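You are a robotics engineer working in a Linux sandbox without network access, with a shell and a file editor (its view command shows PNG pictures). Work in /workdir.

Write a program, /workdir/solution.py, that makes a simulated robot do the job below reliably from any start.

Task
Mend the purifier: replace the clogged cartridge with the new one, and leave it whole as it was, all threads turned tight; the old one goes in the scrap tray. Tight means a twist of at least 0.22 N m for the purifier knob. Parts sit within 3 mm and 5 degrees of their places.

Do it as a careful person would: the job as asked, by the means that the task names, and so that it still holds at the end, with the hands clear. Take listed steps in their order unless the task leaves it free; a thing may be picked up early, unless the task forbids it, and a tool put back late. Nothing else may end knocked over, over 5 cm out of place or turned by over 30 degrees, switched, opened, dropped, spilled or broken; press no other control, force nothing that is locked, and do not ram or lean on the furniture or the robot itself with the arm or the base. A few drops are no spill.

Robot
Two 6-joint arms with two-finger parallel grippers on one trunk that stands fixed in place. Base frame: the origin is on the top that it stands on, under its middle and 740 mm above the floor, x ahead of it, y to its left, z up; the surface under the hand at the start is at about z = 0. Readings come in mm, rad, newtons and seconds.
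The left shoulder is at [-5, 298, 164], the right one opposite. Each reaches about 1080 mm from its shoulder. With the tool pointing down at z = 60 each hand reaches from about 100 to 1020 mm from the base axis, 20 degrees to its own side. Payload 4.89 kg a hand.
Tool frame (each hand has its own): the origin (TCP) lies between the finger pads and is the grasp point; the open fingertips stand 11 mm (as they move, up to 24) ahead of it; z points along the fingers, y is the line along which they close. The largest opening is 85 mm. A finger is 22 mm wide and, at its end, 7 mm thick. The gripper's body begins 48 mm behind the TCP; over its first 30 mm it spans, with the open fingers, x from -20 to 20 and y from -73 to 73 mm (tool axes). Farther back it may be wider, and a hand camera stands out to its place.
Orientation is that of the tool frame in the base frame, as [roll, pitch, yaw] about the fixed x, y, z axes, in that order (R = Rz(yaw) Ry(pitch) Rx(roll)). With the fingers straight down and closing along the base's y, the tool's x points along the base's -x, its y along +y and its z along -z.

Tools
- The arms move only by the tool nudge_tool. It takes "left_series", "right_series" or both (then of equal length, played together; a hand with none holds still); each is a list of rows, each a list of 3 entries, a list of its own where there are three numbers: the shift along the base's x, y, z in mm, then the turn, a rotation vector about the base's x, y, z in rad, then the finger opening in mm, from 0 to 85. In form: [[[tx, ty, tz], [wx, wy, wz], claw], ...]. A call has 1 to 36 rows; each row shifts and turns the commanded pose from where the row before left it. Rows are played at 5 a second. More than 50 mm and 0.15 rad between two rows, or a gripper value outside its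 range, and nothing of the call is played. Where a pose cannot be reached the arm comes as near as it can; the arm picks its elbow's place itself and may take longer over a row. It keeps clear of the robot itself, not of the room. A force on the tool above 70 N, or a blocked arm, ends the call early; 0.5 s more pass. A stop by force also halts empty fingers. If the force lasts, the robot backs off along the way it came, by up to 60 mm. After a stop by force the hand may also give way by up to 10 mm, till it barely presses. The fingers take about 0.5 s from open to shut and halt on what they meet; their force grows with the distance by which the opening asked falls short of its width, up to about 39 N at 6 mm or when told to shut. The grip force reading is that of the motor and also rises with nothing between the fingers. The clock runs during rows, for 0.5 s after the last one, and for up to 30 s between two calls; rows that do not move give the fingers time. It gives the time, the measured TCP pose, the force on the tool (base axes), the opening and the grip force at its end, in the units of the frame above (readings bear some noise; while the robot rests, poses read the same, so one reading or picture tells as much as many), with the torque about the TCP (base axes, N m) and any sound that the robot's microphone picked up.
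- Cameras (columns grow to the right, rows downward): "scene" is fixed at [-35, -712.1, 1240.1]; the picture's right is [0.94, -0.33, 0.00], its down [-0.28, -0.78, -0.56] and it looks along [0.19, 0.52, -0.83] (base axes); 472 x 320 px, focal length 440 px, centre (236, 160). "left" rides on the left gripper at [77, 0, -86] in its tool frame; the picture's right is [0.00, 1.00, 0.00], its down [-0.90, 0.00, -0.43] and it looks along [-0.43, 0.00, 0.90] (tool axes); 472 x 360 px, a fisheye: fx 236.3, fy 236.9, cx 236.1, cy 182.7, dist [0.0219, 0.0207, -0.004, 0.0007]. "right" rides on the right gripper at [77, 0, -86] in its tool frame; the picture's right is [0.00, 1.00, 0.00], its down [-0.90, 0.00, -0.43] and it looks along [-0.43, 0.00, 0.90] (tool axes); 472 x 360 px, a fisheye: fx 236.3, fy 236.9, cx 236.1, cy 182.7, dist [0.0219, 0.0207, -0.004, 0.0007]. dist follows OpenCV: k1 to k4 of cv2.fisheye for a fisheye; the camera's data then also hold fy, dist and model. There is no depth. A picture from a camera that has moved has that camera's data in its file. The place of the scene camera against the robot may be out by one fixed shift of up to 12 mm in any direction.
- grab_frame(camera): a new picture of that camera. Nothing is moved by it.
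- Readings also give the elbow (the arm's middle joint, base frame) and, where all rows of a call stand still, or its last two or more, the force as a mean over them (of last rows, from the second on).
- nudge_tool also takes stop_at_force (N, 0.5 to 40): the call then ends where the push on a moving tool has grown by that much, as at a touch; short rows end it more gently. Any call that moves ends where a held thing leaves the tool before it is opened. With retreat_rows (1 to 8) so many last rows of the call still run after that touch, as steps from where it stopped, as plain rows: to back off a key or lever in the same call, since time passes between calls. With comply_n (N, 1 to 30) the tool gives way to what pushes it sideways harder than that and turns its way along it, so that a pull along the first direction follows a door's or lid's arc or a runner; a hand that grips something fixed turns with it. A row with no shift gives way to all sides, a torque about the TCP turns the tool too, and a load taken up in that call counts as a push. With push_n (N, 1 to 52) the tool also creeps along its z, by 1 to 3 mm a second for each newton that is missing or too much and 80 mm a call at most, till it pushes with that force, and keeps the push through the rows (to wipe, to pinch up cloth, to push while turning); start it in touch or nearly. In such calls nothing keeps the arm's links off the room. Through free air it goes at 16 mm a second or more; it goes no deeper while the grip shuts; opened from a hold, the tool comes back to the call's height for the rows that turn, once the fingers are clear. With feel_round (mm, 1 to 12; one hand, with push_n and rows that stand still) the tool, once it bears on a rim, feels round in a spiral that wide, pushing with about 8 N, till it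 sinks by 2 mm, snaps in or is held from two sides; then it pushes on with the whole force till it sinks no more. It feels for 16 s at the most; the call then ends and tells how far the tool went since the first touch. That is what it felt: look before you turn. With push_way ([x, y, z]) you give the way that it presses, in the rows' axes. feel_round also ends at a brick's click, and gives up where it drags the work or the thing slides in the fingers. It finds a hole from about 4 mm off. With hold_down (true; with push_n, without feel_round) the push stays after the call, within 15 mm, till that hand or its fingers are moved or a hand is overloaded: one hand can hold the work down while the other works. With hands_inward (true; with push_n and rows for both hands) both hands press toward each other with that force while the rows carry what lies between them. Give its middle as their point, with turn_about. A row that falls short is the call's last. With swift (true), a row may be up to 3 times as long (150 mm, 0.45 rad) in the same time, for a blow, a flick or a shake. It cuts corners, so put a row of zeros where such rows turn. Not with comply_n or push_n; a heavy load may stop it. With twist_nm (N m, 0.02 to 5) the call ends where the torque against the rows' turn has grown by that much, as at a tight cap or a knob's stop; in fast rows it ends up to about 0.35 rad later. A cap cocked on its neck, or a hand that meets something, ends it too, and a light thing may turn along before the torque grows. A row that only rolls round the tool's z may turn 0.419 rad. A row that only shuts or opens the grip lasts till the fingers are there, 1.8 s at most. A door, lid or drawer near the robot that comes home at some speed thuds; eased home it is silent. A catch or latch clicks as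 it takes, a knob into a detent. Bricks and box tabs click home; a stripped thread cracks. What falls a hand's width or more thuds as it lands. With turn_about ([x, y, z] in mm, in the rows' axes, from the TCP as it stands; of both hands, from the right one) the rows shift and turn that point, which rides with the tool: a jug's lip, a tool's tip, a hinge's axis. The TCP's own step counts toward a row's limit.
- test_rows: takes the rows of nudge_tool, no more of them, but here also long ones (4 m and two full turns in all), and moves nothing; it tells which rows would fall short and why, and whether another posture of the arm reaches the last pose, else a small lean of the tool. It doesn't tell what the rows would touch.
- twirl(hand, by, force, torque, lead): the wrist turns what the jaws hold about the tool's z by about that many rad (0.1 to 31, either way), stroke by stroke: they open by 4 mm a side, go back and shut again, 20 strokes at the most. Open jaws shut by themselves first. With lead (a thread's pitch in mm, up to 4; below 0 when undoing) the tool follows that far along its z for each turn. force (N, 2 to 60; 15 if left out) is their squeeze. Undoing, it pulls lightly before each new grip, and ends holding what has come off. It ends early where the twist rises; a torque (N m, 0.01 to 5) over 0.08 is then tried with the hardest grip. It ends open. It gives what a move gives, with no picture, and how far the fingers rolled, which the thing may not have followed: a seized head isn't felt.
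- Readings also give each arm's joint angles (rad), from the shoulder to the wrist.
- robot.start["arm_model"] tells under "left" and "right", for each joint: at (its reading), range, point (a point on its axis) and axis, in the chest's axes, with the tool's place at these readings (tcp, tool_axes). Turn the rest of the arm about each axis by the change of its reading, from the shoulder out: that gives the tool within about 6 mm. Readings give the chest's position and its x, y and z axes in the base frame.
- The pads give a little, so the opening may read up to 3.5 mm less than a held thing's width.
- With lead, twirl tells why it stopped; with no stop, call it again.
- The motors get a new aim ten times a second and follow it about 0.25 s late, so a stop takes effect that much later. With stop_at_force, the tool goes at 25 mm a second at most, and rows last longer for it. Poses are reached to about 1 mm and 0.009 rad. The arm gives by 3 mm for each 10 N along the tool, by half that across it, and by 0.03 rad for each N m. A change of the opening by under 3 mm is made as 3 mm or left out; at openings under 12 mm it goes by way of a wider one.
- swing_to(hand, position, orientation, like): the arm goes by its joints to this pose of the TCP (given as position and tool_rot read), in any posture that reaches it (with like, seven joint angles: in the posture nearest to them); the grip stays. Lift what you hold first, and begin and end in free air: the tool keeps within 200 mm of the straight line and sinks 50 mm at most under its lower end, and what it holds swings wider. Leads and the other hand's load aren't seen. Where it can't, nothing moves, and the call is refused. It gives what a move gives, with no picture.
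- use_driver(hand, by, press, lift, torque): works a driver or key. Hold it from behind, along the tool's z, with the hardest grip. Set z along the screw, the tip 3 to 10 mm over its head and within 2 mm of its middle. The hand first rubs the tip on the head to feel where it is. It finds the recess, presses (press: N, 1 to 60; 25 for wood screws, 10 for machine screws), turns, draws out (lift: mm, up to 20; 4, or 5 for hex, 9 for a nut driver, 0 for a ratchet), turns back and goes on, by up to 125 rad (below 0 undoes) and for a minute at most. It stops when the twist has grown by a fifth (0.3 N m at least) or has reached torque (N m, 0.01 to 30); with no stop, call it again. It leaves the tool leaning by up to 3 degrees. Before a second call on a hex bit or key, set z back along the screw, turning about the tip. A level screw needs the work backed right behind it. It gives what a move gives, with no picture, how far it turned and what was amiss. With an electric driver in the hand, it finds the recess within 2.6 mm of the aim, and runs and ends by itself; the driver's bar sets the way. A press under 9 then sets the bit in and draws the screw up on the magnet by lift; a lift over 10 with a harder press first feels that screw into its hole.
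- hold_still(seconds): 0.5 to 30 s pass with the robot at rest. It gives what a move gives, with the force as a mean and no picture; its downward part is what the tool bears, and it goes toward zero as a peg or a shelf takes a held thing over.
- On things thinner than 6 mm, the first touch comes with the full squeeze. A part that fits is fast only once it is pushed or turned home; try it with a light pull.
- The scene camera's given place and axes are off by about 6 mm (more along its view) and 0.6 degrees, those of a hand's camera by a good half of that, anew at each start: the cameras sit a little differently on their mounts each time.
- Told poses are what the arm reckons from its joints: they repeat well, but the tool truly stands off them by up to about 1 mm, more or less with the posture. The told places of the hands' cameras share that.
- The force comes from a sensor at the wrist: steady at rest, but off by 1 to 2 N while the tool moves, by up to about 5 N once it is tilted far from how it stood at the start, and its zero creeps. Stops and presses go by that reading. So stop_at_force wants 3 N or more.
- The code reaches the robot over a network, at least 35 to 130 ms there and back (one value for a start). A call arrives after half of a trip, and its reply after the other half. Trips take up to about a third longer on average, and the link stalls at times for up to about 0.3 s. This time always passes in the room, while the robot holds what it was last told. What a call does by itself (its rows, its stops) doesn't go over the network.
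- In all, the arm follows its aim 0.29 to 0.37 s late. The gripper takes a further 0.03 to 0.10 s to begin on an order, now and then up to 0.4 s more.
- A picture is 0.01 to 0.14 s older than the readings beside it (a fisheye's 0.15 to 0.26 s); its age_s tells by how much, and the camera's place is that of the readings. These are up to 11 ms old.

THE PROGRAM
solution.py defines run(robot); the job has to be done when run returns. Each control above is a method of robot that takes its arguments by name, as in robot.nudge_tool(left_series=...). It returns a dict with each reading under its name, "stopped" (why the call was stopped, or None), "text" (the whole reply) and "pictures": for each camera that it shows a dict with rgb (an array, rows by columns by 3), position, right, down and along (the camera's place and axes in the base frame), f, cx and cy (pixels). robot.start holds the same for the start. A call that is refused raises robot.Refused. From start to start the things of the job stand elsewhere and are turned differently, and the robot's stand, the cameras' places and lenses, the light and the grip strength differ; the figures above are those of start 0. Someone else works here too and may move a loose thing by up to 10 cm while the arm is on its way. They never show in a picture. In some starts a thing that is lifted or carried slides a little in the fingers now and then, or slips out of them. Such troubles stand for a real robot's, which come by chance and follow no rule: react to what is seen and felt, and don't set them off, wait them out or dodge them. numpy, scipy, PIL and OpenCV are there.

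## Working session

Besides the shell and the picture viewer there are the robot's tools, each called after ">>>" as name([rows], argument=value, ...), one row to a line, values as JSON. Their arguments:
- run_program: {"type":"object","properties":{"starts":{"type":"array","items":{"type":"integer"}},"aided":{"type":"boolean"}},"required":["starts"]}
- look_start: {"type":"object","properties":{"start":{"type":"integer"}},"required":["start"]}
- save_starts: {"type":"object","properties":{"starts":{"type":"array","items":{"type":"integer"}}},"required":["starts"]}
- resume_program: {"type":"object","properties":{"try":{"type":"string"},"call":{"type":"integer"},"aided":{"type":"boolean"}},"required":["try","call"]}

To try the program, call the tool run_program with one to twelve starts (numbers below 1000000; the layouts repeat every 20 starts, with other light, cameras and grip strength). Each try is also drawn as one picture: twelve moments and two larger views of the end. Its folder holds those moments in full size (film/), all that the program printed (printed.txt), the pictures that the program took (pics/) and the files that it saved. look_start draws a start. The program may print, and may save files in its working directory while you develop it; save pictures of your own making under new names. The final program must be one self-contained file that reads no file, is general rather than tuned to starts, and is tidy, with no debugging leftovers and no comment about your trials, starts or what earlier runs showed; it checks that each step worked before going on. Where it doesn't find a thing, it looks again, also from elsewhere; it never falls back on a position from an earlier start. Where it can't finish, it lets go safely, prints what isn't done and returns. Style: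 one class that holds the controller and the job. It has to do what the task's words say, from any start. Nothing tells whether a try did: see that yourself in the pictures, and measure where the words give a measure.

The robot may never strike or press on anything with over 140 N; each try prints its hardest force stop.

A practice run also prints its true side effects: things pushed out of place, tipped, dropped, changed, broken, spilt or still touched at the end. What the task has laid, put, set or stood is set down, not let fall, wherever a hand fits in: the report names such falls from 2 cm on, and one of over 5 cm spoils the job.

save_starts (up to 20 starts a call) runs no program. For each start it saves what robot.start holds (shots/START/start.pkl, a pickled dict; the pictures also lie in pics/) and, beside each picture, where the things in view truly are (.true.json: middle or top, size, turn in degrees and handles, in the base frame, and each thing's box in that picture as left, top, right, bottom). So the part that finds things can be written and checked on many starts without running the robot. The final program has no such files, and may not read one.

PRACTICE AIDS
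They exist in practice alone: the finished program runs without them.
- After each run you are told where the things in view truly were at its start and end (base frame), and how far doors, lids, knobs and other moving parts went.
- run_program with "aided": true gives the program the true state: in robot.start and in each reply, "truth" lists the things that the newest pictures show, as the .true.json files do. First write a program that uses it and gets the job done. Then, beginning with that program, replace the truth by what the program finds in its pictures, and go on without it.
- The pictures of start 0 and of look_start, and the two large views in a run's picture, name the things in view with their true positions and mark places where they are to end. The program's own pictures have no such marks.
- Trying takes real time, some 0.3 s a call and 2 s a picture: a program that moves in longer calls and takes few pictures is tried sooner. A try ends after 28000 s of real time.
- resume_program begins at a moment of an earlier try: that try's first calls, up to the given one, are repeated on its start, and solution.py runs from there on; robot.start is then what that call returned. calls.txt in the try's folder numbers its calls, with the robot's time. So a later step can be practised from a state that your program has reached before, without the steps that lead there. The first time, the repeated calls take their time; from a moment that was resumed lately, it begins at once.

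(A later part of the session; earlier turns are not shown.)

View /tmp/z.png

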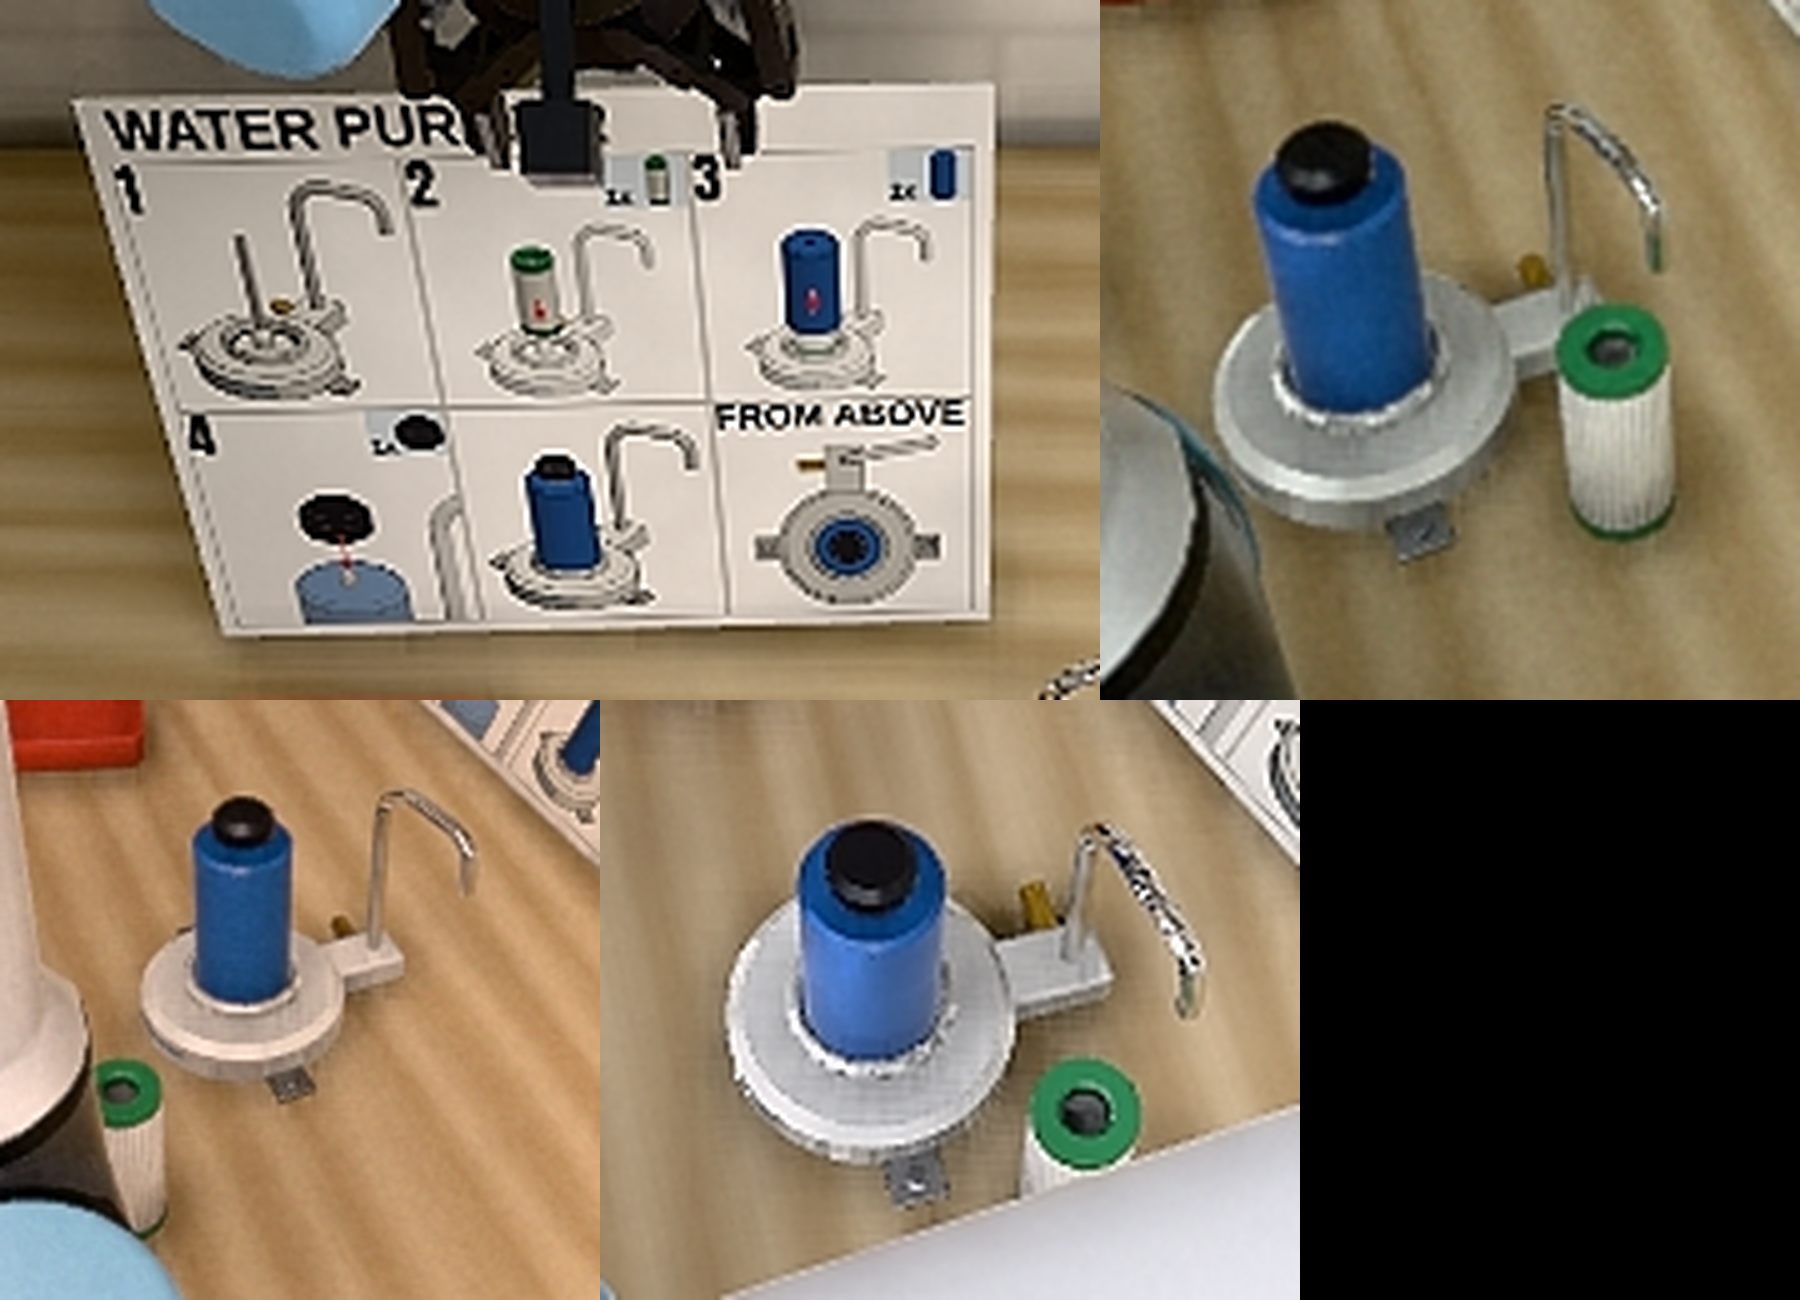

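View /tmp/m_right.png

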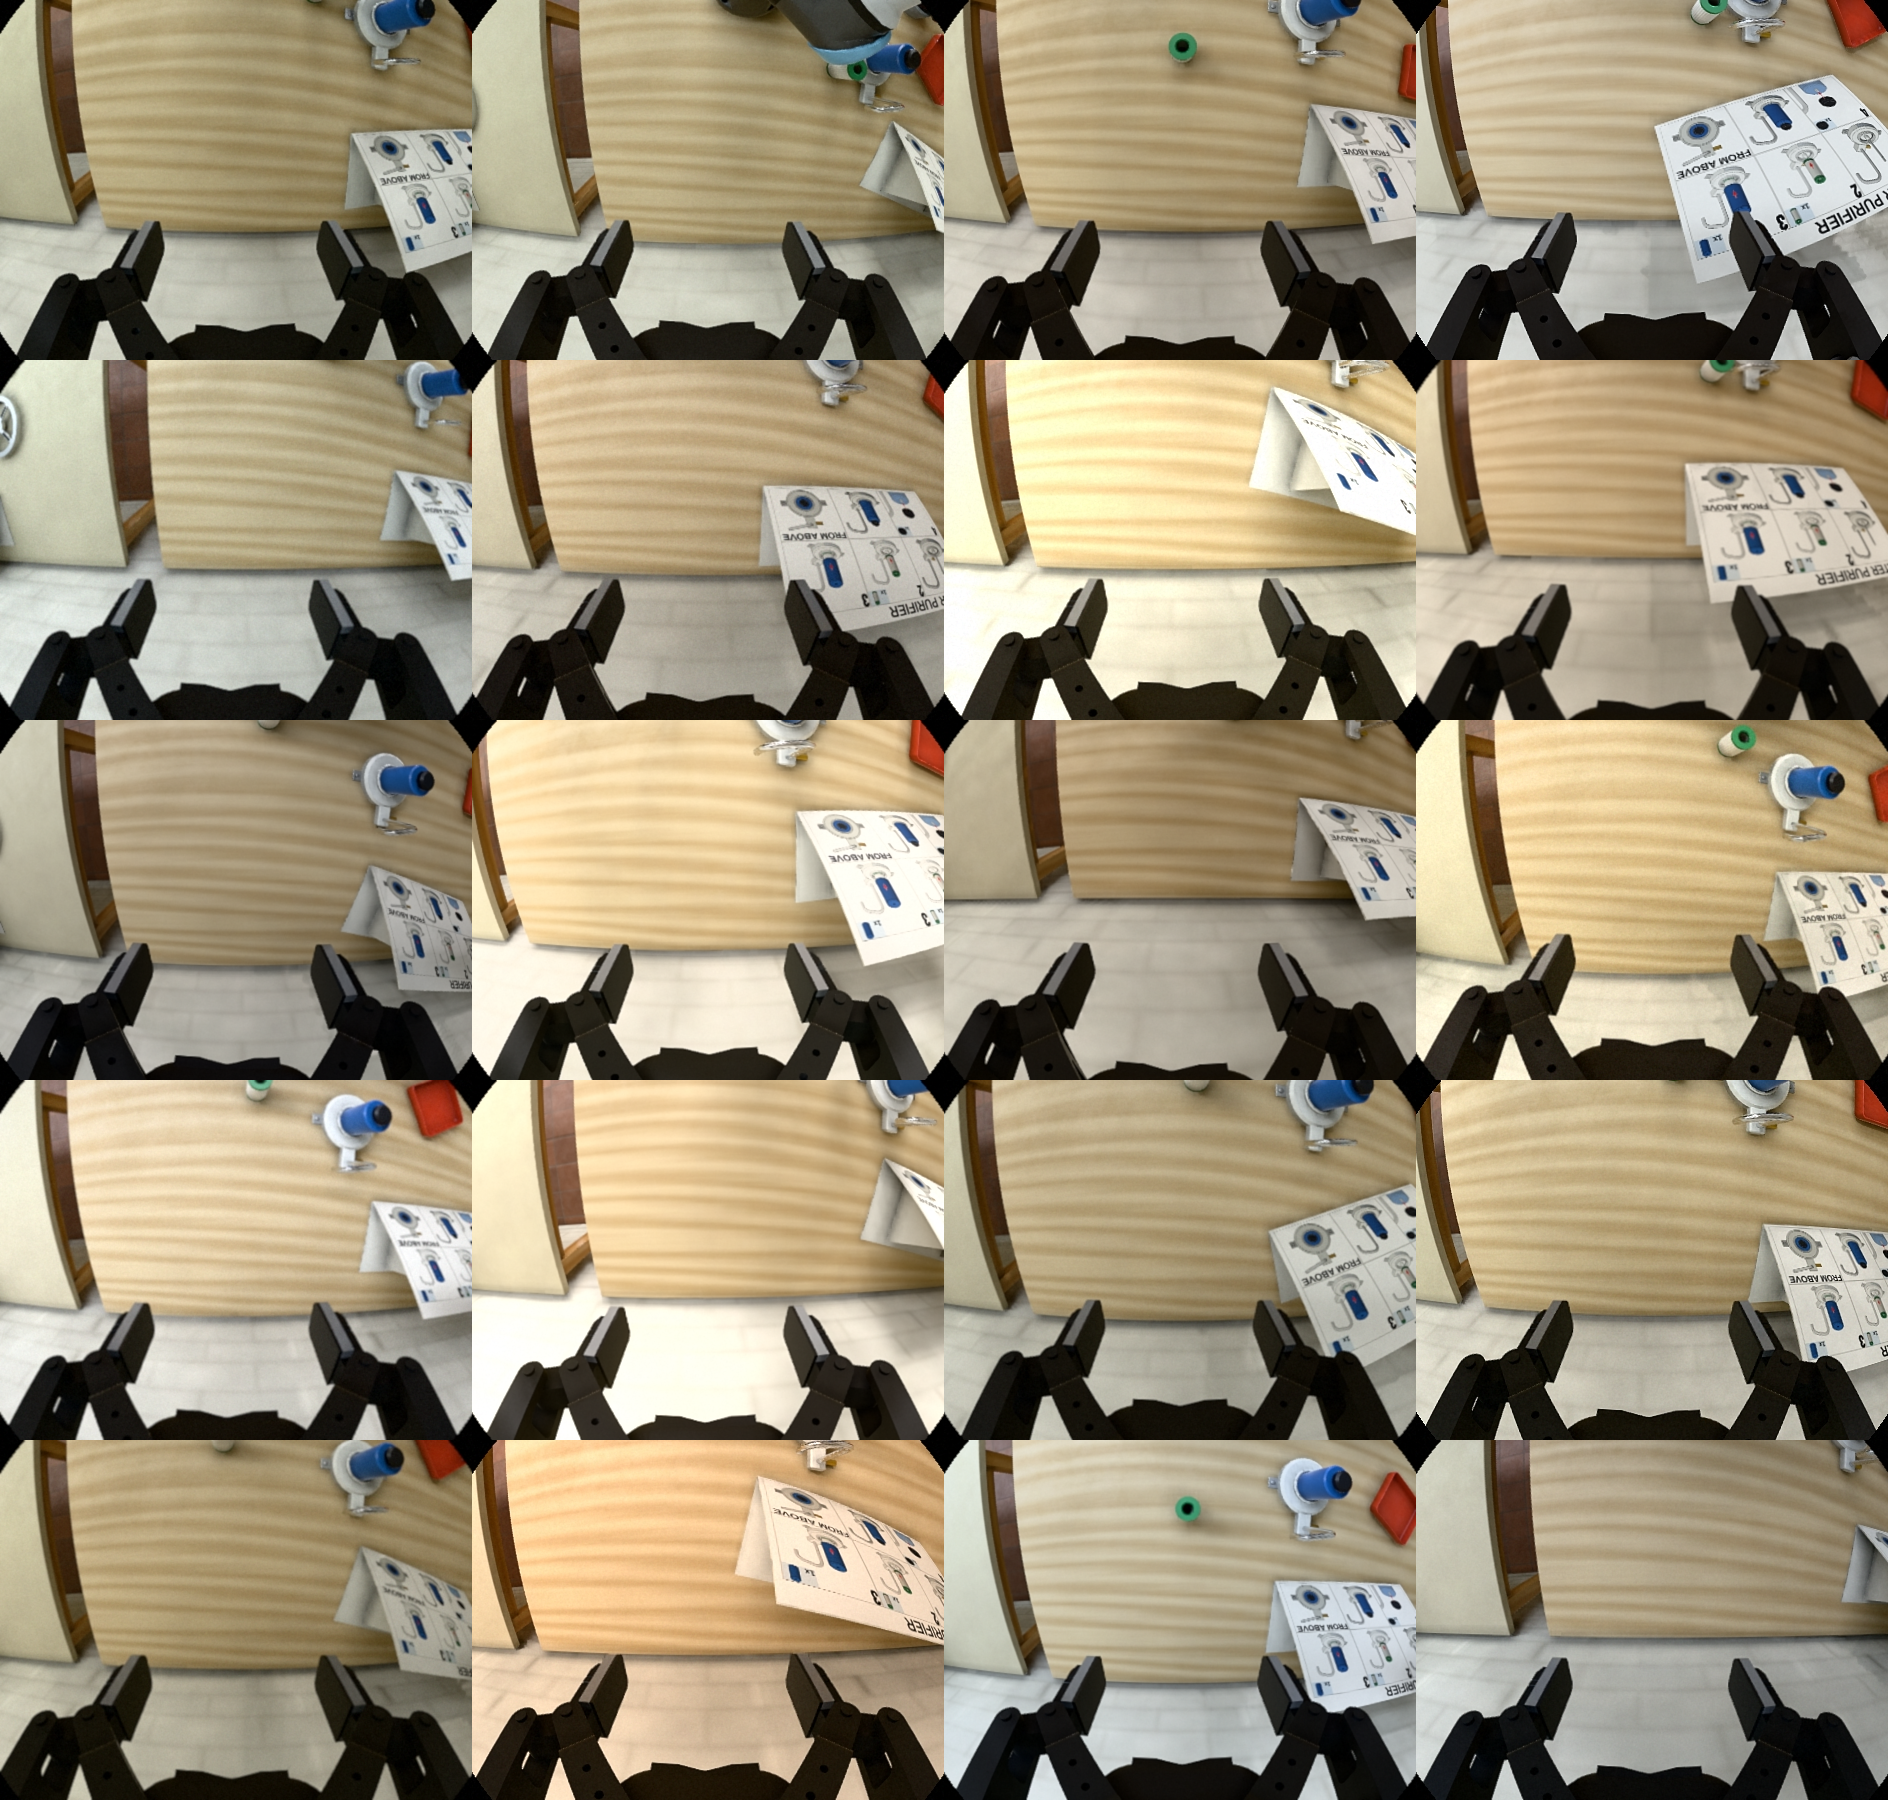

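```bash
mkdir -p /workdir/dev; cd /workdir; cat > dev/explib.py <<'EOF'
import numpy as np, pickle, time
from scipy.spatial.transform import Rotation as Rot
def down(yaw):
    return Rot.from_euler('z',yaw)*Rot.from_euler('xyz',[np.pi,0,np.pi])
class X:
    def __init__(s,robot):
        s.r=robot; s.st=robot.start; s.claw={'left':85.,'right':85.}; s.n=0; s.log=[]
    def upd(s,rep,show=False):
        if 'left_position' in rep: s.st=rep
        if show: print(rep['text'])
        return rep
    def pose(s,h):
        return np.array(s.st[h+'_position'],float),Rot.from_euler('xyz',s.st[h+'_tool_rot'])
    def rows(s,h,p,R=None,step=40,claw=None):
        p0,R0=s.pose(h)
        d=np.array(p,float)-p0; w=(R*R0.inv()).as_rotvec() if R is not None else np.zeros(3)
        n=int(max(1,np.ceil(np.linalg.norm(d)/step),np.ceil(np.linalg.norm(w)/0.14)))
        if claw is not None: s.claw[h]=claw
        return [[list(map(float,d/n)),list(map(float,w/n)),s.claw[h]] for _ in range(n)]
    def nudge(s,h,rows,show=False,**k):
        return s.upd(s.r.nudge_tool(**{h+'_series':rows},**k),show)
    def go(s,h,p,R=None,step=40,claw=None,show=False,fine=0,**k):
        rows=s.rows(h,p,R,step,claw)
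        while rows:
            rep=s.nudge(h,rows[:36],show,**k); rows=rows[36:]
            if rep['stopped']: break
        for _ in range(fine):
            rep=s.nudge(h,s.rows(h,p,R),show)
        s.brief(h,'go %s'%np.round(p,1))
        return rep
    def brief(s,h,t=''):
        st=s.st
        print(t,'t',st['time'],st[h+'_position'],st[h+'_tool_rot'],'F',st[h+'_contact_force'],'T',st[h+'_ft_torque'],'w',st[h+'_grip_width'],st[h+'_gripper_force'],st['stopped'])
    def grip(s,h,w,n=2,show=False):
        s.claw[h]=w
        rep=s.nudge(h,[[[0,0,0],[0,0,0],w]]*n,show); s.brief(h,'grip %s'%w); return rep
    def pic(s,c,tag=''):
        rep=s.r.grab_frame(camera=c)
        s.log.append(dict(tag=tag,cam=c,pic=rep['pictures'][c],truth=rep.get('truth'),st={k:v for k,v in s.st.items() if k not in('pictures','text')}))
        pickle.dump(s.log,open('log.pkl','wb'))
        return rep
EOF
cat dev/explib.py > solution.py; cat >> solution.py <<'EOF'
def run(robot):
    x=X(robot)
    print(robot.start['truth'])
    P=np.array([235.,-80,0])
    h='left'
    rep=x.go('right',[500,-600,450],down(0),show=True)
    print(rep.keys(), rep['pictures'].keys())
    x.go(h,P+[0,0,380],down(0),show=True)
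    rep=x.pic(h,'hi'); print(rep.keys()); print(rep['text'])
    x.pic('scene')
    t=robot.test_rows(left_series=[[[0,-400,-300],[0,0,0],85]]); print(t)
    x.go(h,P+[0,0,260],down(0),fine=1);x.pic(h,'mid')
    x.go(h,P+[0,0,190],down(0),fine=1);x.pic(h,'low')
    x.go(h,P+[0,0,190],down(-1.57),fine=1);x.pic(h,'low90')
    x.go(h,P+[0,0,190],down(0),fine=1,claw=60)
    x.go(h,P+[0,0,155],down(0),fine=1,step=10);x.pic(h,'atknob')
    x.grip(h,0,show=True);x.pic(h,'gripknob');x.pic('scene')
    for i in range(4):
        rep=x.upd(robot.twirl(hand=h,by=-12,force=30,lead=-1.25),True)
        x.pic(h,'twirl')
        if rep['left_grip_width']<38: break
    x.pic('scene')
EOF
```

```text
(no output)
```

>>> run_program(starts=[2], aided=true)

```text
start 2: the program ran to its end; ended at 230 s after 31 calls; force stops 0; side effects: wf knob is still touched; picture: runs/002_start2/film.png
truly, at the start (base frame, mm): new cartridge middle [337.0, -324.0, 48.0], turned -69.0 degrees; purifier housing middle [235.0, -80.0, 78.0], turned -90.0 degrees; purifier knob middle [235.0, -80.0, 142.0], turned -90.0 degrees; scrap tray top [299.0, 278.0, 4.0], turned 90.0 degrees; purifier leaflet middle [514.0, 156.0, 133.0], turned -89.0 degrees; scrap tray middle [299.0, 278.0, 15.0], turned -90.0 degrees
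truly, at the end (base frame, mm): new cartridge middle [337.0, -324.0, 48.0], turned -69.0 degrees; purifier housing middle [235.0, -80.0, 78.0], turned -90.0 degrees; purifier knob middle [235.0, -80.0, 154.0], turned 2.0 degrees; scrap tray top [299.0, 278.0, 4.0], turned 90.0 degrees; purifier leaflet middle [514.0, 156.0, 133.0], turned -89.0 degrees; scrap tray middle [299.0, 278.0, 15.0], turned -90.0 degrees
0.0], [0.0, 0.0, 1.0]]
fingers rolled: -12.008
strokes: 6
time: 155.3
left_position: [235.7, -80.4, 160.2]
left_tool_rot: [-3.129, -0.005, 1.998]
left_contact_force: [0.0, -0.1, -0.8]
left_mean force: [0.04, -0.08, -0.83]
left_ft_torque: [0.0, -0.02, 0.0]
left_grip_width: 53.6
left_gripper_force: 0.1
left_joint angles: [0.972, 0.157, 0.0, 1.894, 2.042, 1.559, -0.171]
left_elbow: [92.1, 361.1, 584.1]
right_position: [500.0, -599.2, 449.9]
right_tool_rot: [-3.142, 0.0, 3.14]
right_contact_force: [0.5, 0.5, 0.1]
right_mean force: [0.28, 0.38, 0.24]
right_ft_torque: [-0.05, 0.1, 0.0]
right_grip_width: 85.2
right_gripper_force: 0.1
right_joint angles: [-0.674, -0.052, 0.0, 1.354, 1.302, 1.571, -0.672]
right_elbow: [47.0, -401.1, 587.8]
chest position: [-0.1, -0.1, 164.0]
chest axes: [[1.0, 0.0, 0.0], [0.0, 1.0, 0.0], [0.0, 0.0, 1.0]]
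fingers rolled: -12.008
strokes: 6
time: 211.4
left_position: [235.2, -80.5, 162.2]
left_tool_rot: [-3.135, -0.009, -1.714]
left_contact_force: [-0.2, 0.2, -1.3]
left_mean force: [-0.27, 0.14, -1.14]
left_ft_torque: [-0.03, -0.05, -0.01]
left_grip_width: 53.6
left_gripper_force: 0.0
left_joint angles: [0.977, 0.148, 0.0, 1.904, 2.063, 1.571, 2.407]
left_elbow: [89.1, 364.0, 584.0]
right_position: [500.0, -599.2, 449.9]
right_tool_rot: [-3.142, 0.0, 3.14]
right_contact_force: [0.2, 0.3, 0.3]
right_mean force: [0.22, 0.37, 0.22]
right_ft_torque: [-0.02, 0.05, -0.01]
right_grip_width: 85.2
right_gripper_force: 0.1
right_joint angles: [-0.674, -0.052, 0.0, 1.354, 1.302, 1.571, -0.672]
right_elbow: [47.0, -401.1, 587.8]
chest position: [-0.1, -0.1, 164.0]
chest axes: [[1.0, 0.0, 0.0], [0.0, 1.0, 0.0], [0.0, 0.0, 1.0]]
fingers rolled: -12.008
strokes: 5
time: 229.6
left_position: [235.6, -79.5, 168.1]
left_tool_rot: [-3.136, -0.007, -1.539]
left_contact_force: [-0.2, 0.2, -0.8]
left_ft_torque: [-0.03, -0.05, 0.0]
left_grip_width: 36.0
left_gripper_force: 33.8
left_joint angles: [0.977, 0.141, 0.0, 1.894, 2.044, 1.573, 2.58]
left_elbow: [88.0, 366.8, 585.1]
right_position: [500.0, -599.2, 449.9]
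right_tool_rot: [-3.142, 0.0, 3.14]
right_contact_force: [0.0, 0.2, 0.2]
right_ft_torque: [-0.02, 0.02, 0.0]
right_grip_width: 85.2
right_gripper_force: 0.0
right_joint angles: [-0.674, -0.052, 0.0, 1.354, 1.302, 1.571, -0.672]
right_elbow: [47.0, -401.1, 587.8]
chest position: [-0.1, -0.1, 164.0]
chest axes: [[1.0, 0.0, 0.0], [0.0, 1.0, 0.0], [0.0, 0.0, 1.0]]
fingers rolled: -3.316
strokes: 2
stopped: it has come off its thread and is still held
```

```bash
cd /workdir; ls runs/002_start2 runs/002_start2/*/ | head -80; cat runs/002_start2/calls.txt | cut -c1-200; grep -v -E "^(right_|chest|left_elbow)" runs/002_start2/printed.txt | cut -c1-700 | head -120
```

```text
runs/002_start2:
calls.txt
film
film.png
log.pkl
pics
printed.txt
solution.py

runs/002_start2/film/:
00_0s.png
01_5s.png
02_13s.png
03_18s.png
04_22s.png
05_87s.png
06_87s.png
07_155s.png
08_211s.png
09_230s.png
10_230s.png
11_230s.png

runs/002_start2/pics/:
000_left.json
000_left.png
000_right.json
000_right.png
000_scene.json
000_scene.png
003_left.json
003_left.png
004_scene.json
004_scene.png
008_left.json
008_left.png
011_left.json
011_left.png
015_left.json
015_left.png
021_left.json
021_left.png
023_left.json
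023_left.png
024_scene.json
024_scene.png
027_left.json
027_left.png
030_left.json
030_left.png
033_left.json
033_left.png
036_left.json
036_left.png
037_scene.json
037_scene.png
1 2.3 s nudge_tool
2 4.6 s nudge_tool
3 4.7 s grab_frame
4 4.8 s grab_frame
5 4.8 s test_rows
6 6.4 s nudge_tool
7 7.3 s nudge_tool
8 7.4 s grab_frame
9 8.5 s nudge_tool
10 9.4 s nudge_tool
11 9.5 s grab_frame
12 12.6 s nudge_tool
13 13.5 s nudge_tool
14 13.6 s grab_frame
15 16.7 s nudge_tool
16 17.7 s nudge_tool
17 19.2 s nudge_tool
18 20.1 s nudge_tool
19 20.2 s grab_frame
20 21.6 s nudge_tool
21 21.6 s grab_frame
22 21.7 s grab_frame
23 87.2 s twirl
24 87.2 s grab_frame
25 155.3 s twirl
26 155.3 s grab_frame
27 211.4 s twirl
28 211.5 s grab_frame
29 229.6 s twirl
30 229.8 s grab_frame
31 229.9 s grab_frame
[{'name': 'new cartridge', 'centre': [337.0, -324.0, 48.0], 'size': [42.0, 42.0, 95.0], 'yaw': -69.0, 'tilt': 0, 'foot_top_z': [0.0, 95.0]}, {'name': 'purifier housing', 'centre': [235.0, -80.0, 78.0], 'size': [58.0, 58.0, 108.0], 'yaw': -90.0, 'tilt': 0, 'foot_top_z': [24.0, 132.0]}, {'name': 'purifier knob', 'centre': [235.0, -80.0, 142.0], 'size': [36.0, 36.0, 20.0], 'yaw': -90.0, 'tilt': 0, 'foot_top_z': [132.0, 152.0]}, {'name': 'scrap tray', 'top': [299.0, 278.0, 4.0], 'size': [140.0, 120.0], 'yaw': 90.0}, {'name': 'purifier leaflet', 'centre': [514.0, 156.0, 133.0], 'size': [420.0, 193.0, 265.0], 'yaw': -89.0, 'tilt': 0, 'foot_top_z': [0.0, 265.0]}, {'name': 'scrap tray', 'centre': [2
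time: 2.3
left_position: [464.5, 100.4, 368.4]
left_tool_rot: [3.141, 0.0, 3.142]
left_contact_force: [0.0, 0.1, -0.2]
left_ft_torque: [-0.01, 0.0, 0.0]
left_grip_width: 85.2
left_gripper_force: 0.1
left_joint angles: [0.407, 0.016, 0.0, 1.501, 1.515, 1.571, 0.407]
right joints allow a turn about the tool's z of: [3.665, -2.269]
go [ 500 -600  450] t 2.3 [500.0, -599.5, 450.1] [3.14, 0.0, -3.142] F [0.2, 0.3, 0.2] T [-0.04, 0.06, -0.01] w 85.2 0.0 None
dict_keys(['stopped', 'text', 'time', 'left_position', 'left_tool_rot', 'left_contact_force', 'left_ft_torque', 'left_grip_width', 'left_gripper_force', 'left_joint angles', 'left_elbow', 'right_position', 'right_tool_rot', 'right_contact_force', 'right_ft_torque', 'right_grip_width', 'right_gripper_force', 'right_joint angles', 'right_elbow', "right joints allow a turn about the tool's z of", 'chest position', 'chest axes', 'truth', 'pictures']) dict_keys([])
time: 4.6
left_position: [234.3, -80.4, 380.4]
left_tool_rot: [3.14, 0.002, 3.142]
left_contact_force: [0.2, -0.4, -0.5]
left_ft_torque: [0.06, 0.01, 0.0]
left_grip_width: 85.2
left_gripper_force: 0.1
left_joint angles: [0.981, 0.052, 0.0, 1.431, 1.484, 1.574, 0.981]
left joints allow a turn about the tool's z of: [4.014, -1.92]
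go [235. -80. 380.] t 4.6 [234.3, -80.4, 380.4] [3.14, 0.002, 3.142] F [0.2, -0.4, -0.5] T [0.06, 0.01, 0.0] w 85.2 0.1 None
dict_keys(['stopped', 'text', 'taken', 'truth', 'pictures'])
taken
{'stopped': None, 'text': 'left hand would fall short: row 1 (row 1: the arm would meet the other arm; short by 359.0 mm and 0.0 rad; no clear posture reaches the last pose from here; it does with the tool turned by [-0.367, 0.367, 0.0] rad about the base axes)', 'left hand would fall short': 'row 1 (row 1: the arm would meet the other arm; short by 359.0 mm and 0.0 rad; no clear posture reaches the last pose from here; it does with the tool turned by [-0.367, 0.367, 0.0] rad about the base axes)', 'truth': [{'name': 'new cartridge', 'centre': [337.0, -324.0, 48.0], 'size': [42.0, 42.0, 95.0], 'yaw': -69.0, 'tilt': 0, 'foot_top_z': [0.0, 95.0]}, {'name': 'purifier housing', 'centre': [235.0,
go [235. -80. 260.] t 7.3 [235.3, -79.9, 260.0] [3.141, 0.0, 3.142] F [-0.4, -0.5, -0.5] T [0.08, -0.09, -0.01] w 85.2 0.1 None
go [235. -80. 190.] t 9.4 [235.2, -79.9, 189.6] [3.141, 0.0, 3.142] F [0.5, -0.1, -0.8] T [0.01, 0.04, 0.01] w 85.2 0.0 None
go [235. -80. 190.] t 13.5 [235.1, -79.8, 190.9] [3.14, 0.0, 1.572] F [-0.2, -0.3, -0.9] T [0.04, -0.05, 0.0] w 85.2 0.1 None
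go [235. -80. 190.] t 17.7 [235.1, -79.7, 189.9] [-3.138, -0.005, 3.14] F [0.0, 0.0, -1.0] T [0.02, -0.02, 0.01] w 60.5 0.0 None
go [235. -80. 155.] t 20.1 [235.0, -79.9, 155.4] [-3.14, -0.006, 3.14] F [0.0, -0.4, -0.8] T [0.07, -0.04, 0.01] w 60.5 0.0 None
time: 21.6
left_position: [235.0, -80.4, 155.8]
left_tool_rot: [-3.138, -0.006, 3.14]
left_contact_force: [-1.0, -0.6, 2.2]
left_mean force: [-0.47, -1.33, 0.02]
left_ft_torque: [0.1, 0.05, 0.11]
left_grip_width: 36.0
left_gripper_force: 33.3
left_joint angles: [0.976, 0.159, 0.0, 1.906, 2.065, 1.566, 0.974]
left joints allow a turn about the tool's z of: [4.014, -2.094]
grip 0 t 21.6 [235.0, -80.4, 155.8] [-3.138, -0.006, 3.14] F [-1.0, -0.6, 2.2] T [0.1, 0.05, 0.11] w 36.0 33.3 None
time: 87.2
left_position: [235.0, -80.2, 158.0]
left_tool_rot: [-3.138, -0.007, 2.569]
left_contact_force: [0.3, 0.0, -0.5]
left_mean force: [0.14, -0.12, -0.49]
left_ft_torque: [0.01, 0.04, 0.01]
left_grip_width: 53.6
left_gripper_force: 0.2
left_joint angles: [0.976, 0.159, 0.0, 1.899, 2.053, 1.566, 0.403]
fingers rolled: -12.008
strokes: 6
time: 155.3
left_position: [235.7, -80.4, 160.2]
left_tool_rot: [-3.129, -0.005, 1.998]
left_contact_force: [0.0, -0.1, -0.8]
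left_mean force: [0.04, -0.08, -0.83]
left_ft_torque: [0.0, -0.02, 0.0]
left_grip_width: 53.6
left_gripper_force: 0.1
left_joint angles: [0.972, 0.157, 0.0, 1.894, 2.042, 1.559, -0.171]
fingers rolled: -12.008
strokes: 6
time: 211.4
left_position: [235.2, -80.5, 162.2]
left_tool_rot: [-3.135, -0.009, -1.714]
left_contact_force: [-0.2, 0.2, -1.3]
left_mean force: [-0.27, 0.14, -1.14]
left_ft_torque: [-0.03, -0.05, -0.01]
left_grip_width: 53.6
left_gripper_force: 0.0
left_joint angles: [0.977, 0.148, 0.0, 1.904, 2.063, 1.571, 2.407]
fingers rolled: -12.008
strokes: 5
time: 229.6
left_position: [235.6, -79.5, 168.1]
left_tool_rot: [-3.136, -0.007, -1.539]
left_contact_force: [-0.2, 0.2, -0.8]
left_ft_torque: [-0.03, -0.05, 0.0]
left_grip_width: 36.0
left_gripper_force: 33.8
left_joint angles: [0.977, 0.141, 0.0, 1.894, 2.044, 1.573, 2.58]
fingers rolled: -3.316
strokes: 2
stopped: it has come off its thread and is still held
```

View /workdir/runs/002_start2/film.png

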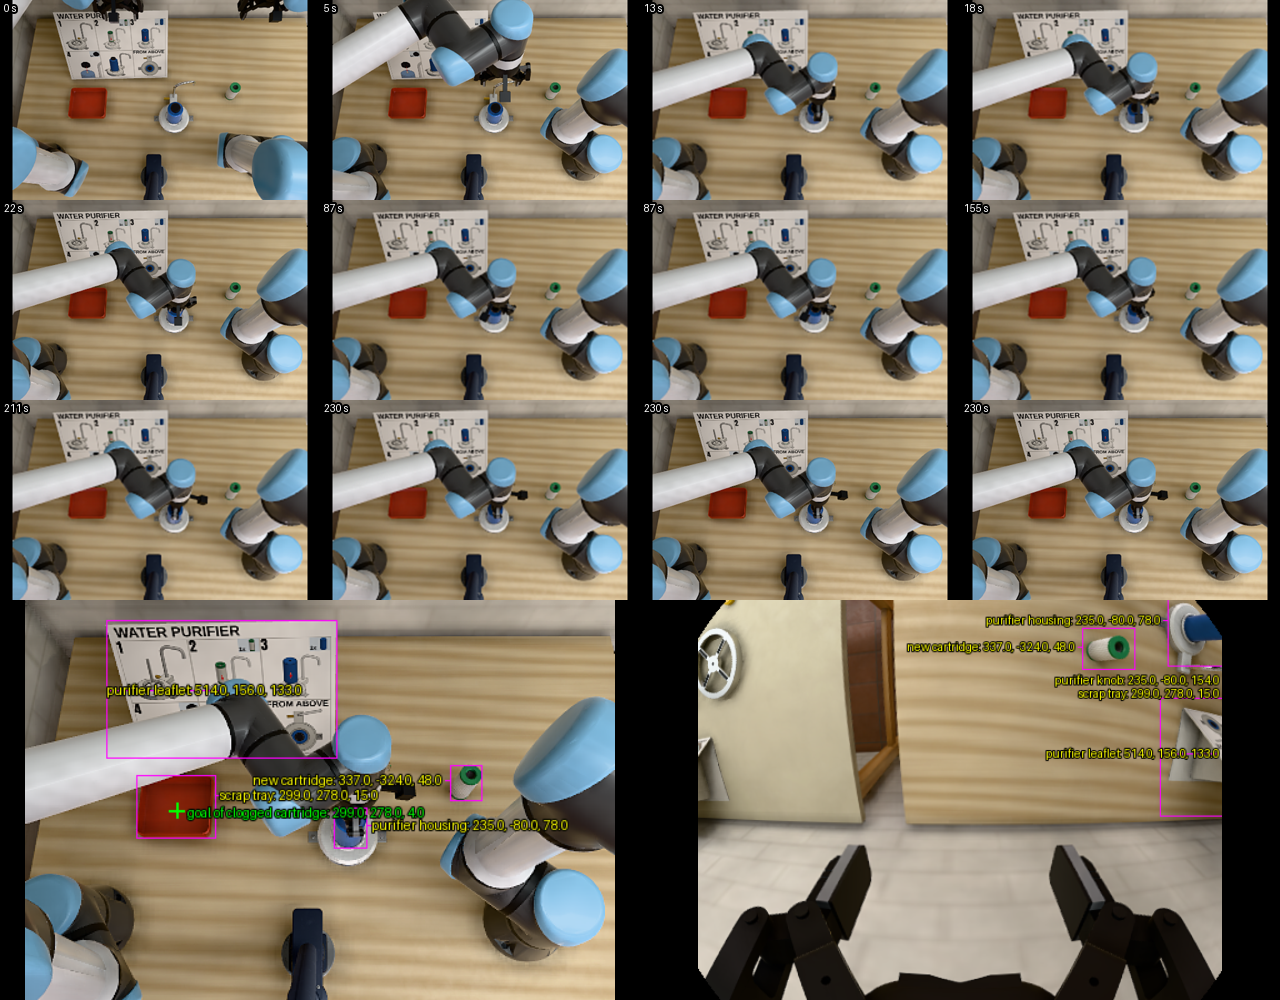

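```bash
cd /workdir; cat > dev/mont.py <<'EOF'
import sys
from PIL import Image, ImageDraw
def mont(files,out,cols=3,scale=1.0,crop=None):
    ims=[Image.open(f).convert('RGB') for f in files]
    if crop: ims=[i.crop(crop) for i in ims]
    W=int(max(i.width for i in ims)*scale);H=int(max(i.height for i in ims)*scale)
    rows=(len(ims)+cols-1)//cols
    M=Image.new('RGB',(W*cols,H*rows))
    for k,(i,f) in enumerate(zip(ims,files)):
        i=i.resize((int(i.width*scale),int(i.height*scale)),Image.BICUBIC)
        ImageDraw.Draw(i).text((2,2),f.split('/')[-1],fill=(255,0,255))
        M.paste(i,((k%cols)*W,(k//cols)*H))
    M.save(out)
if __name__=='__main__':
    import argparse
    a=argparse.ArgumentParser();a.add_argument('f',nargs='+');a.add_argument('-c',type=int,default=3);a.add_argument('-s',type=float,default=1);a.add_argument('-k',default=None);a.add_argument('-o',default='/tmp/m.png')
    a=a.parse_args(); mont(a.f,a.o,a.c,a.s,tuple(map(int,a.k.split(','))) if a.k else None)
EOF
cd runs/002_start2/pics; python3 /workdir/dev/mont.py 003_left.png 008_left.png 011_left.png 015_left.png 023_left.png 036_left.png -s 1.3
```

```text
(no output)
```

View /tmp/m.png

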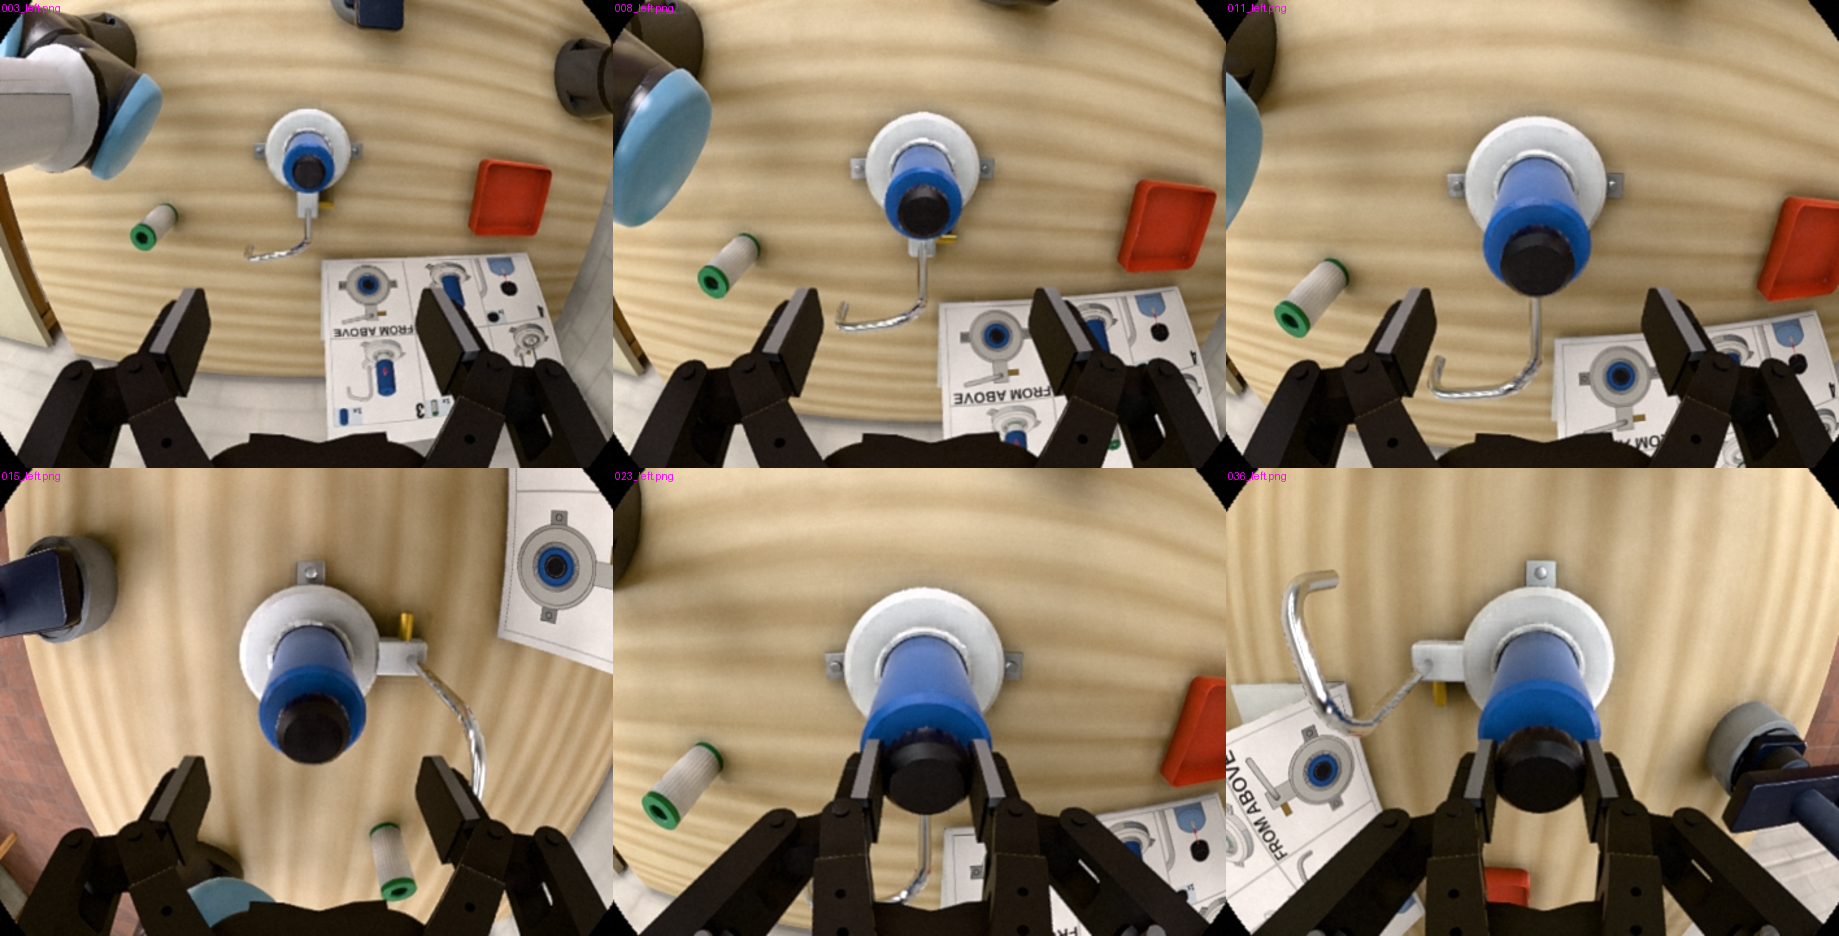

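```bash
cd /workdir; cat dev/explib.py > solution.py; cat >> solution.py <<'EOF'
def run(robot):
    x=X(robot)
    P=np.array([235.,-80,0])
    h='left'; x.claw[h]=0
    def tr(rep):
        for t in rep['truth']:
            if 'leaf' not in t['name'] and 'tray' not in t['name']: print('    ',t)
    p,R=x.pose(h)
    x.go(h,P+[0,0,200],None,step=10)
    x.go(h,P+[0,0,220],down(0),fine=1);tr(x.pic(h,'rodtop'))
    K=np.array([150.,60,0])
    x.go(h,K+[0,0,220]);x.go(h,K+[0,0,40],down(0),fine=1);tr(x.pic(h,'knobheld'))
    x.go(h,K+[0,0,15],step=5,stop_at_force=5,show=True);tr(x.pic(h,'knobdown'))
    x.grip(h,55)
    x.go(h,K+[0,0,70],down(0));tr(x.pic(h,'knobtable'))
    x.go(h,K+[0,0,220],claw=85);x.go(h,P+[0,0,220]);x.go(h,P+[0,0,175],down(0),fine=1);tr(x.pic(h,'htop'))
    x.go(h,P+[0,0,118],down(0),fine=1,step=15)
    x.grip(h,0,4);tr(x.pic(h,'hgrip'))
    for z in (125,140,200,262):
        x.go(h,P+[0,0,z],down(0),step=8);tr(x.pic(h,'hlift'))
    print(robot.hold_still(seconds=1)['text'])
    H=np.array([270.,90,0])
    x.go(h,H+[0,0,262]);x.go(h,H+[0,0,105],down(0));tr(x.pic(h,'hheld'))
    x.go(h,H+[0,0,85],step=5,stop_at_force=5);tr(x.pic(h,'hdown'))
    x.grip(h,85);x.go(h,H+[0,0,160],down(0),step=20);tr(x.pic(h,'htable'))
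    x.go(h,H+[0,0,230]);x.go(h,P+[0,0,230]);x.go(h,P+[0,0,175],down(0),fine=1);tr(x.pic(h,'oldtop'));x.pic('scene')
    x.go(h,P+[0,0,116],down(0),fine=1,step=15,claw=70)
    x.grip(h,0,4);tr(x.pic(h,'cgrip'))
    for z in (125,140,200,262):
        x.go(h,P+[0,0,z],down(0),step=8);tr(x.pic(h,'clift'))
    T=np.array([299.,278,0])
    x.go(h,T+[0,0,262]);x.go(h,T+[0,0,110],down(0));tr(x.pic(h,'cheld'))
    x.go(h,T+[0,0,80],step=5,stop_at_force=5);tr(x.pic(h,'cdown'))
    x.grip(h,85);x.go(h,T+[0,0,160],down(0),step=20);tr(x.pic(h,'ctray'))
    x.go(h,T+[0,0,230]);x.go(h,P+[0,0,230]);x.go(h,P+[0,0,175],down(0),fine=1);tr(x.pic(h,'rod'));x.pic('scene')
    x.go(h,P+[-60,0,120],down(0),fine=1);tr(x.pic(h,'rod2'))
    x.go(h,P+[-60,0,175],down(0));x.go(h,P+[65,0,230],down(0),fine=1);tr(x.pic(h,'rod3'))
EOF
```

```text
(no output)
```

>>> resume_program(try="002_start2", call=29, aided=true)

```text
start 2: the program ran to its end; ended at 309 s after 78 calls; force stops 0; side effects: none; picture: runs/003_start2/film.png
truly, at the start (base frame, mm): new cartridge middle [337.0, -324.0, 48.0], turned -69.0 degrees; purifier housing middle [235.0, -80.0, 78.0], turned -90.0 degrees; purifier knob middle [235.0, -80.0, 142.0], turned -90.0 degrees; scrap tray top [299.0, 278.0, 4.0], turned 90.0 degrees; purifier leaflet middle [514.0, 156.0, 133.0], turned -89.0 degrees; scrap tray middle [299.0, 278.0, 15.0], turned -90.0 degrees
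truly, at the end (base frame, mm): new cartridge middle [337.0, -324.0, 48.0], turned -69.0 degrees; purifier housing middle [270.0, 91.0, 54.0], turned -90.0 degrees; purifier knob middle [149.0, 60.0, 10.0], turned -89.0 degrees; clogged cartridge middle [299.0, 278.0, 52.0], turned -86.0 degrees; scrap tray top [299.0, 278.0, 4.0], turned 90.0 degrees; purifier leaflet middle [514.0, 156.0, 133.0], turned -89.0 degrees; scrap tray middle [299.0, 278.0, 15.0], turned -90.0 degrees
 [299.0, 278.1, 229.6] [-3.141, 0.0, -3.138] F [-0.2, 0.2, -0.7] T [-0.03, -0.03, -0.01] w 85.2 0.1 None
go [235. -80. 230.] t 300.5 [235.0, -80.4, 229.6] [3.14, -0.002, -3.138] F [-0.1, 0.2, -1.2] T [-0.04, -0.01, 0.01] w 85.2 0.0 None
go [235. -80. 175.] t 302.5 [235.1, -79.6, 174.7] [3.141, -0.002, 3.137] F [-0.6, 0.2, -0.9] T [-0.03, -0.11, 0.01] w 85.2 0.0 None
     {'name': 'new cartridge', 'centre': [337.0, -324.0, 48.0], 'size': [42.0, 42.0, 95.0], 'yaw': -69.0, 'tilt': 0, 'foot_top_z': [0.0, 95.0]}
     {'name': 'purifier housing', 'centre': [270.0, 91.0, 54.0], 'size': [58.0, 58.0, 108.0], 'yaw': -90.0, 'tilt': 0, 'foot_top_z': [0.0, 108.0]}
     {'name': 'purifier knob', 'centre': [149.0, 60.0, 10.0], 'size': [36.0, 36.0, 20.0], 'yaw': -89.0, 'tilt': 0, 'foot_top_z': [0.0, 20.0]}
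     {'name': 'clogged cartridge', 'centre': [299.0, 278.0, 52.0], 'size': [42.0, 42.0, 95.0], 'yaw': -86.0, 'tilt': 0, 'foot_top_z': [4.0, 99.0]}
go [175. -80. 120.] t 304.9 [175.7, -80.5, 120.3] [3.141, -0.002, -3.136] F [-0.7, -0.1, -1.0] T [0.02, -0.13, 0.01] w 85.2 0.0 None
     {'name': 'new cartridge', 'centre': [337.0, -324.0, 48.0], 'size': [42.0, 42.0, 95.0], 'yaw': -69.0, 'tilt': 0, 'foot_top_z': [0.0, 95.0]}
     {'name': 'purifier housing', 'centre': [270.0, 91.0, 54.0], 'size': [58.0, 58.0, 108.0], 'yaw': -90.0, 'tilt': 0, 'foot_top_z': [0.0, 108.0]}
     {'name': 'purifier knob', 'centre': [149.0, 60.0, 10.0], 'size': [36.0, 36.0, 20.0], 'yaw': -89.0, 'tilt': 0, 'foot_top_z': [0.0, 20.0]}
     {'name': 'clogged cartridge', 'centre': [299.0, 278.0, 52.0], 'size': [42.0, 42.0, 95.0], 'yaw': -86.0, 'tilt': 0, 'foot_top_z': [4.0, 99.0]}
go [175. -80. 175.] t 306.1 [174.7, -79.4, 175.5] [-3.14, 0.0, 3.138] F [-0.3, 0.0, -1.6] T [0.0, -0.05, 0.0] w 85.2 0.2 None
go [300. -80. 230.] t 308.6 [299.9, -80.1, 230.5] [-3.138, 0.005, 3.138] F [-0.5, 0.7, -1.5] T [-0.09, -0.09, 0.01] w 85.2 0.1 None
     {'name': 'new cartridge', 'centre': [337.0, -324.0, 48.0], 'size': [42.0, 42.0, 95.0], 'yaw': -69.0, 'tilt': 0, 'foot_top_z': [0.0, 95.0]}
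     {'name': 'purifier housing', 'centre': [270.0, 91.0, 54.0], 'size': [58.0, 58.0, 108.0], 'yaw': -90.0, 'tilt': 0, 'foot_top_z': [0.0, 108.0]}
     {'name': 'purifier knob', 'centre': [149.0, 60.0, 10.0], 'size': [36.0, 36.0, 20.0], 'yaw': -89.0, 'tilt': 0, 'foot_top_z': [0.0, 20.0]}
     {'name': 'clogged cartridge', 'centre': [299.0, 278.0, 52.0], 'size': [42.0, 42.0, 95.0], 'yaw': -86.0, 'tilt': 0, 'foot_top_z': [4.0, 99.0]}
```

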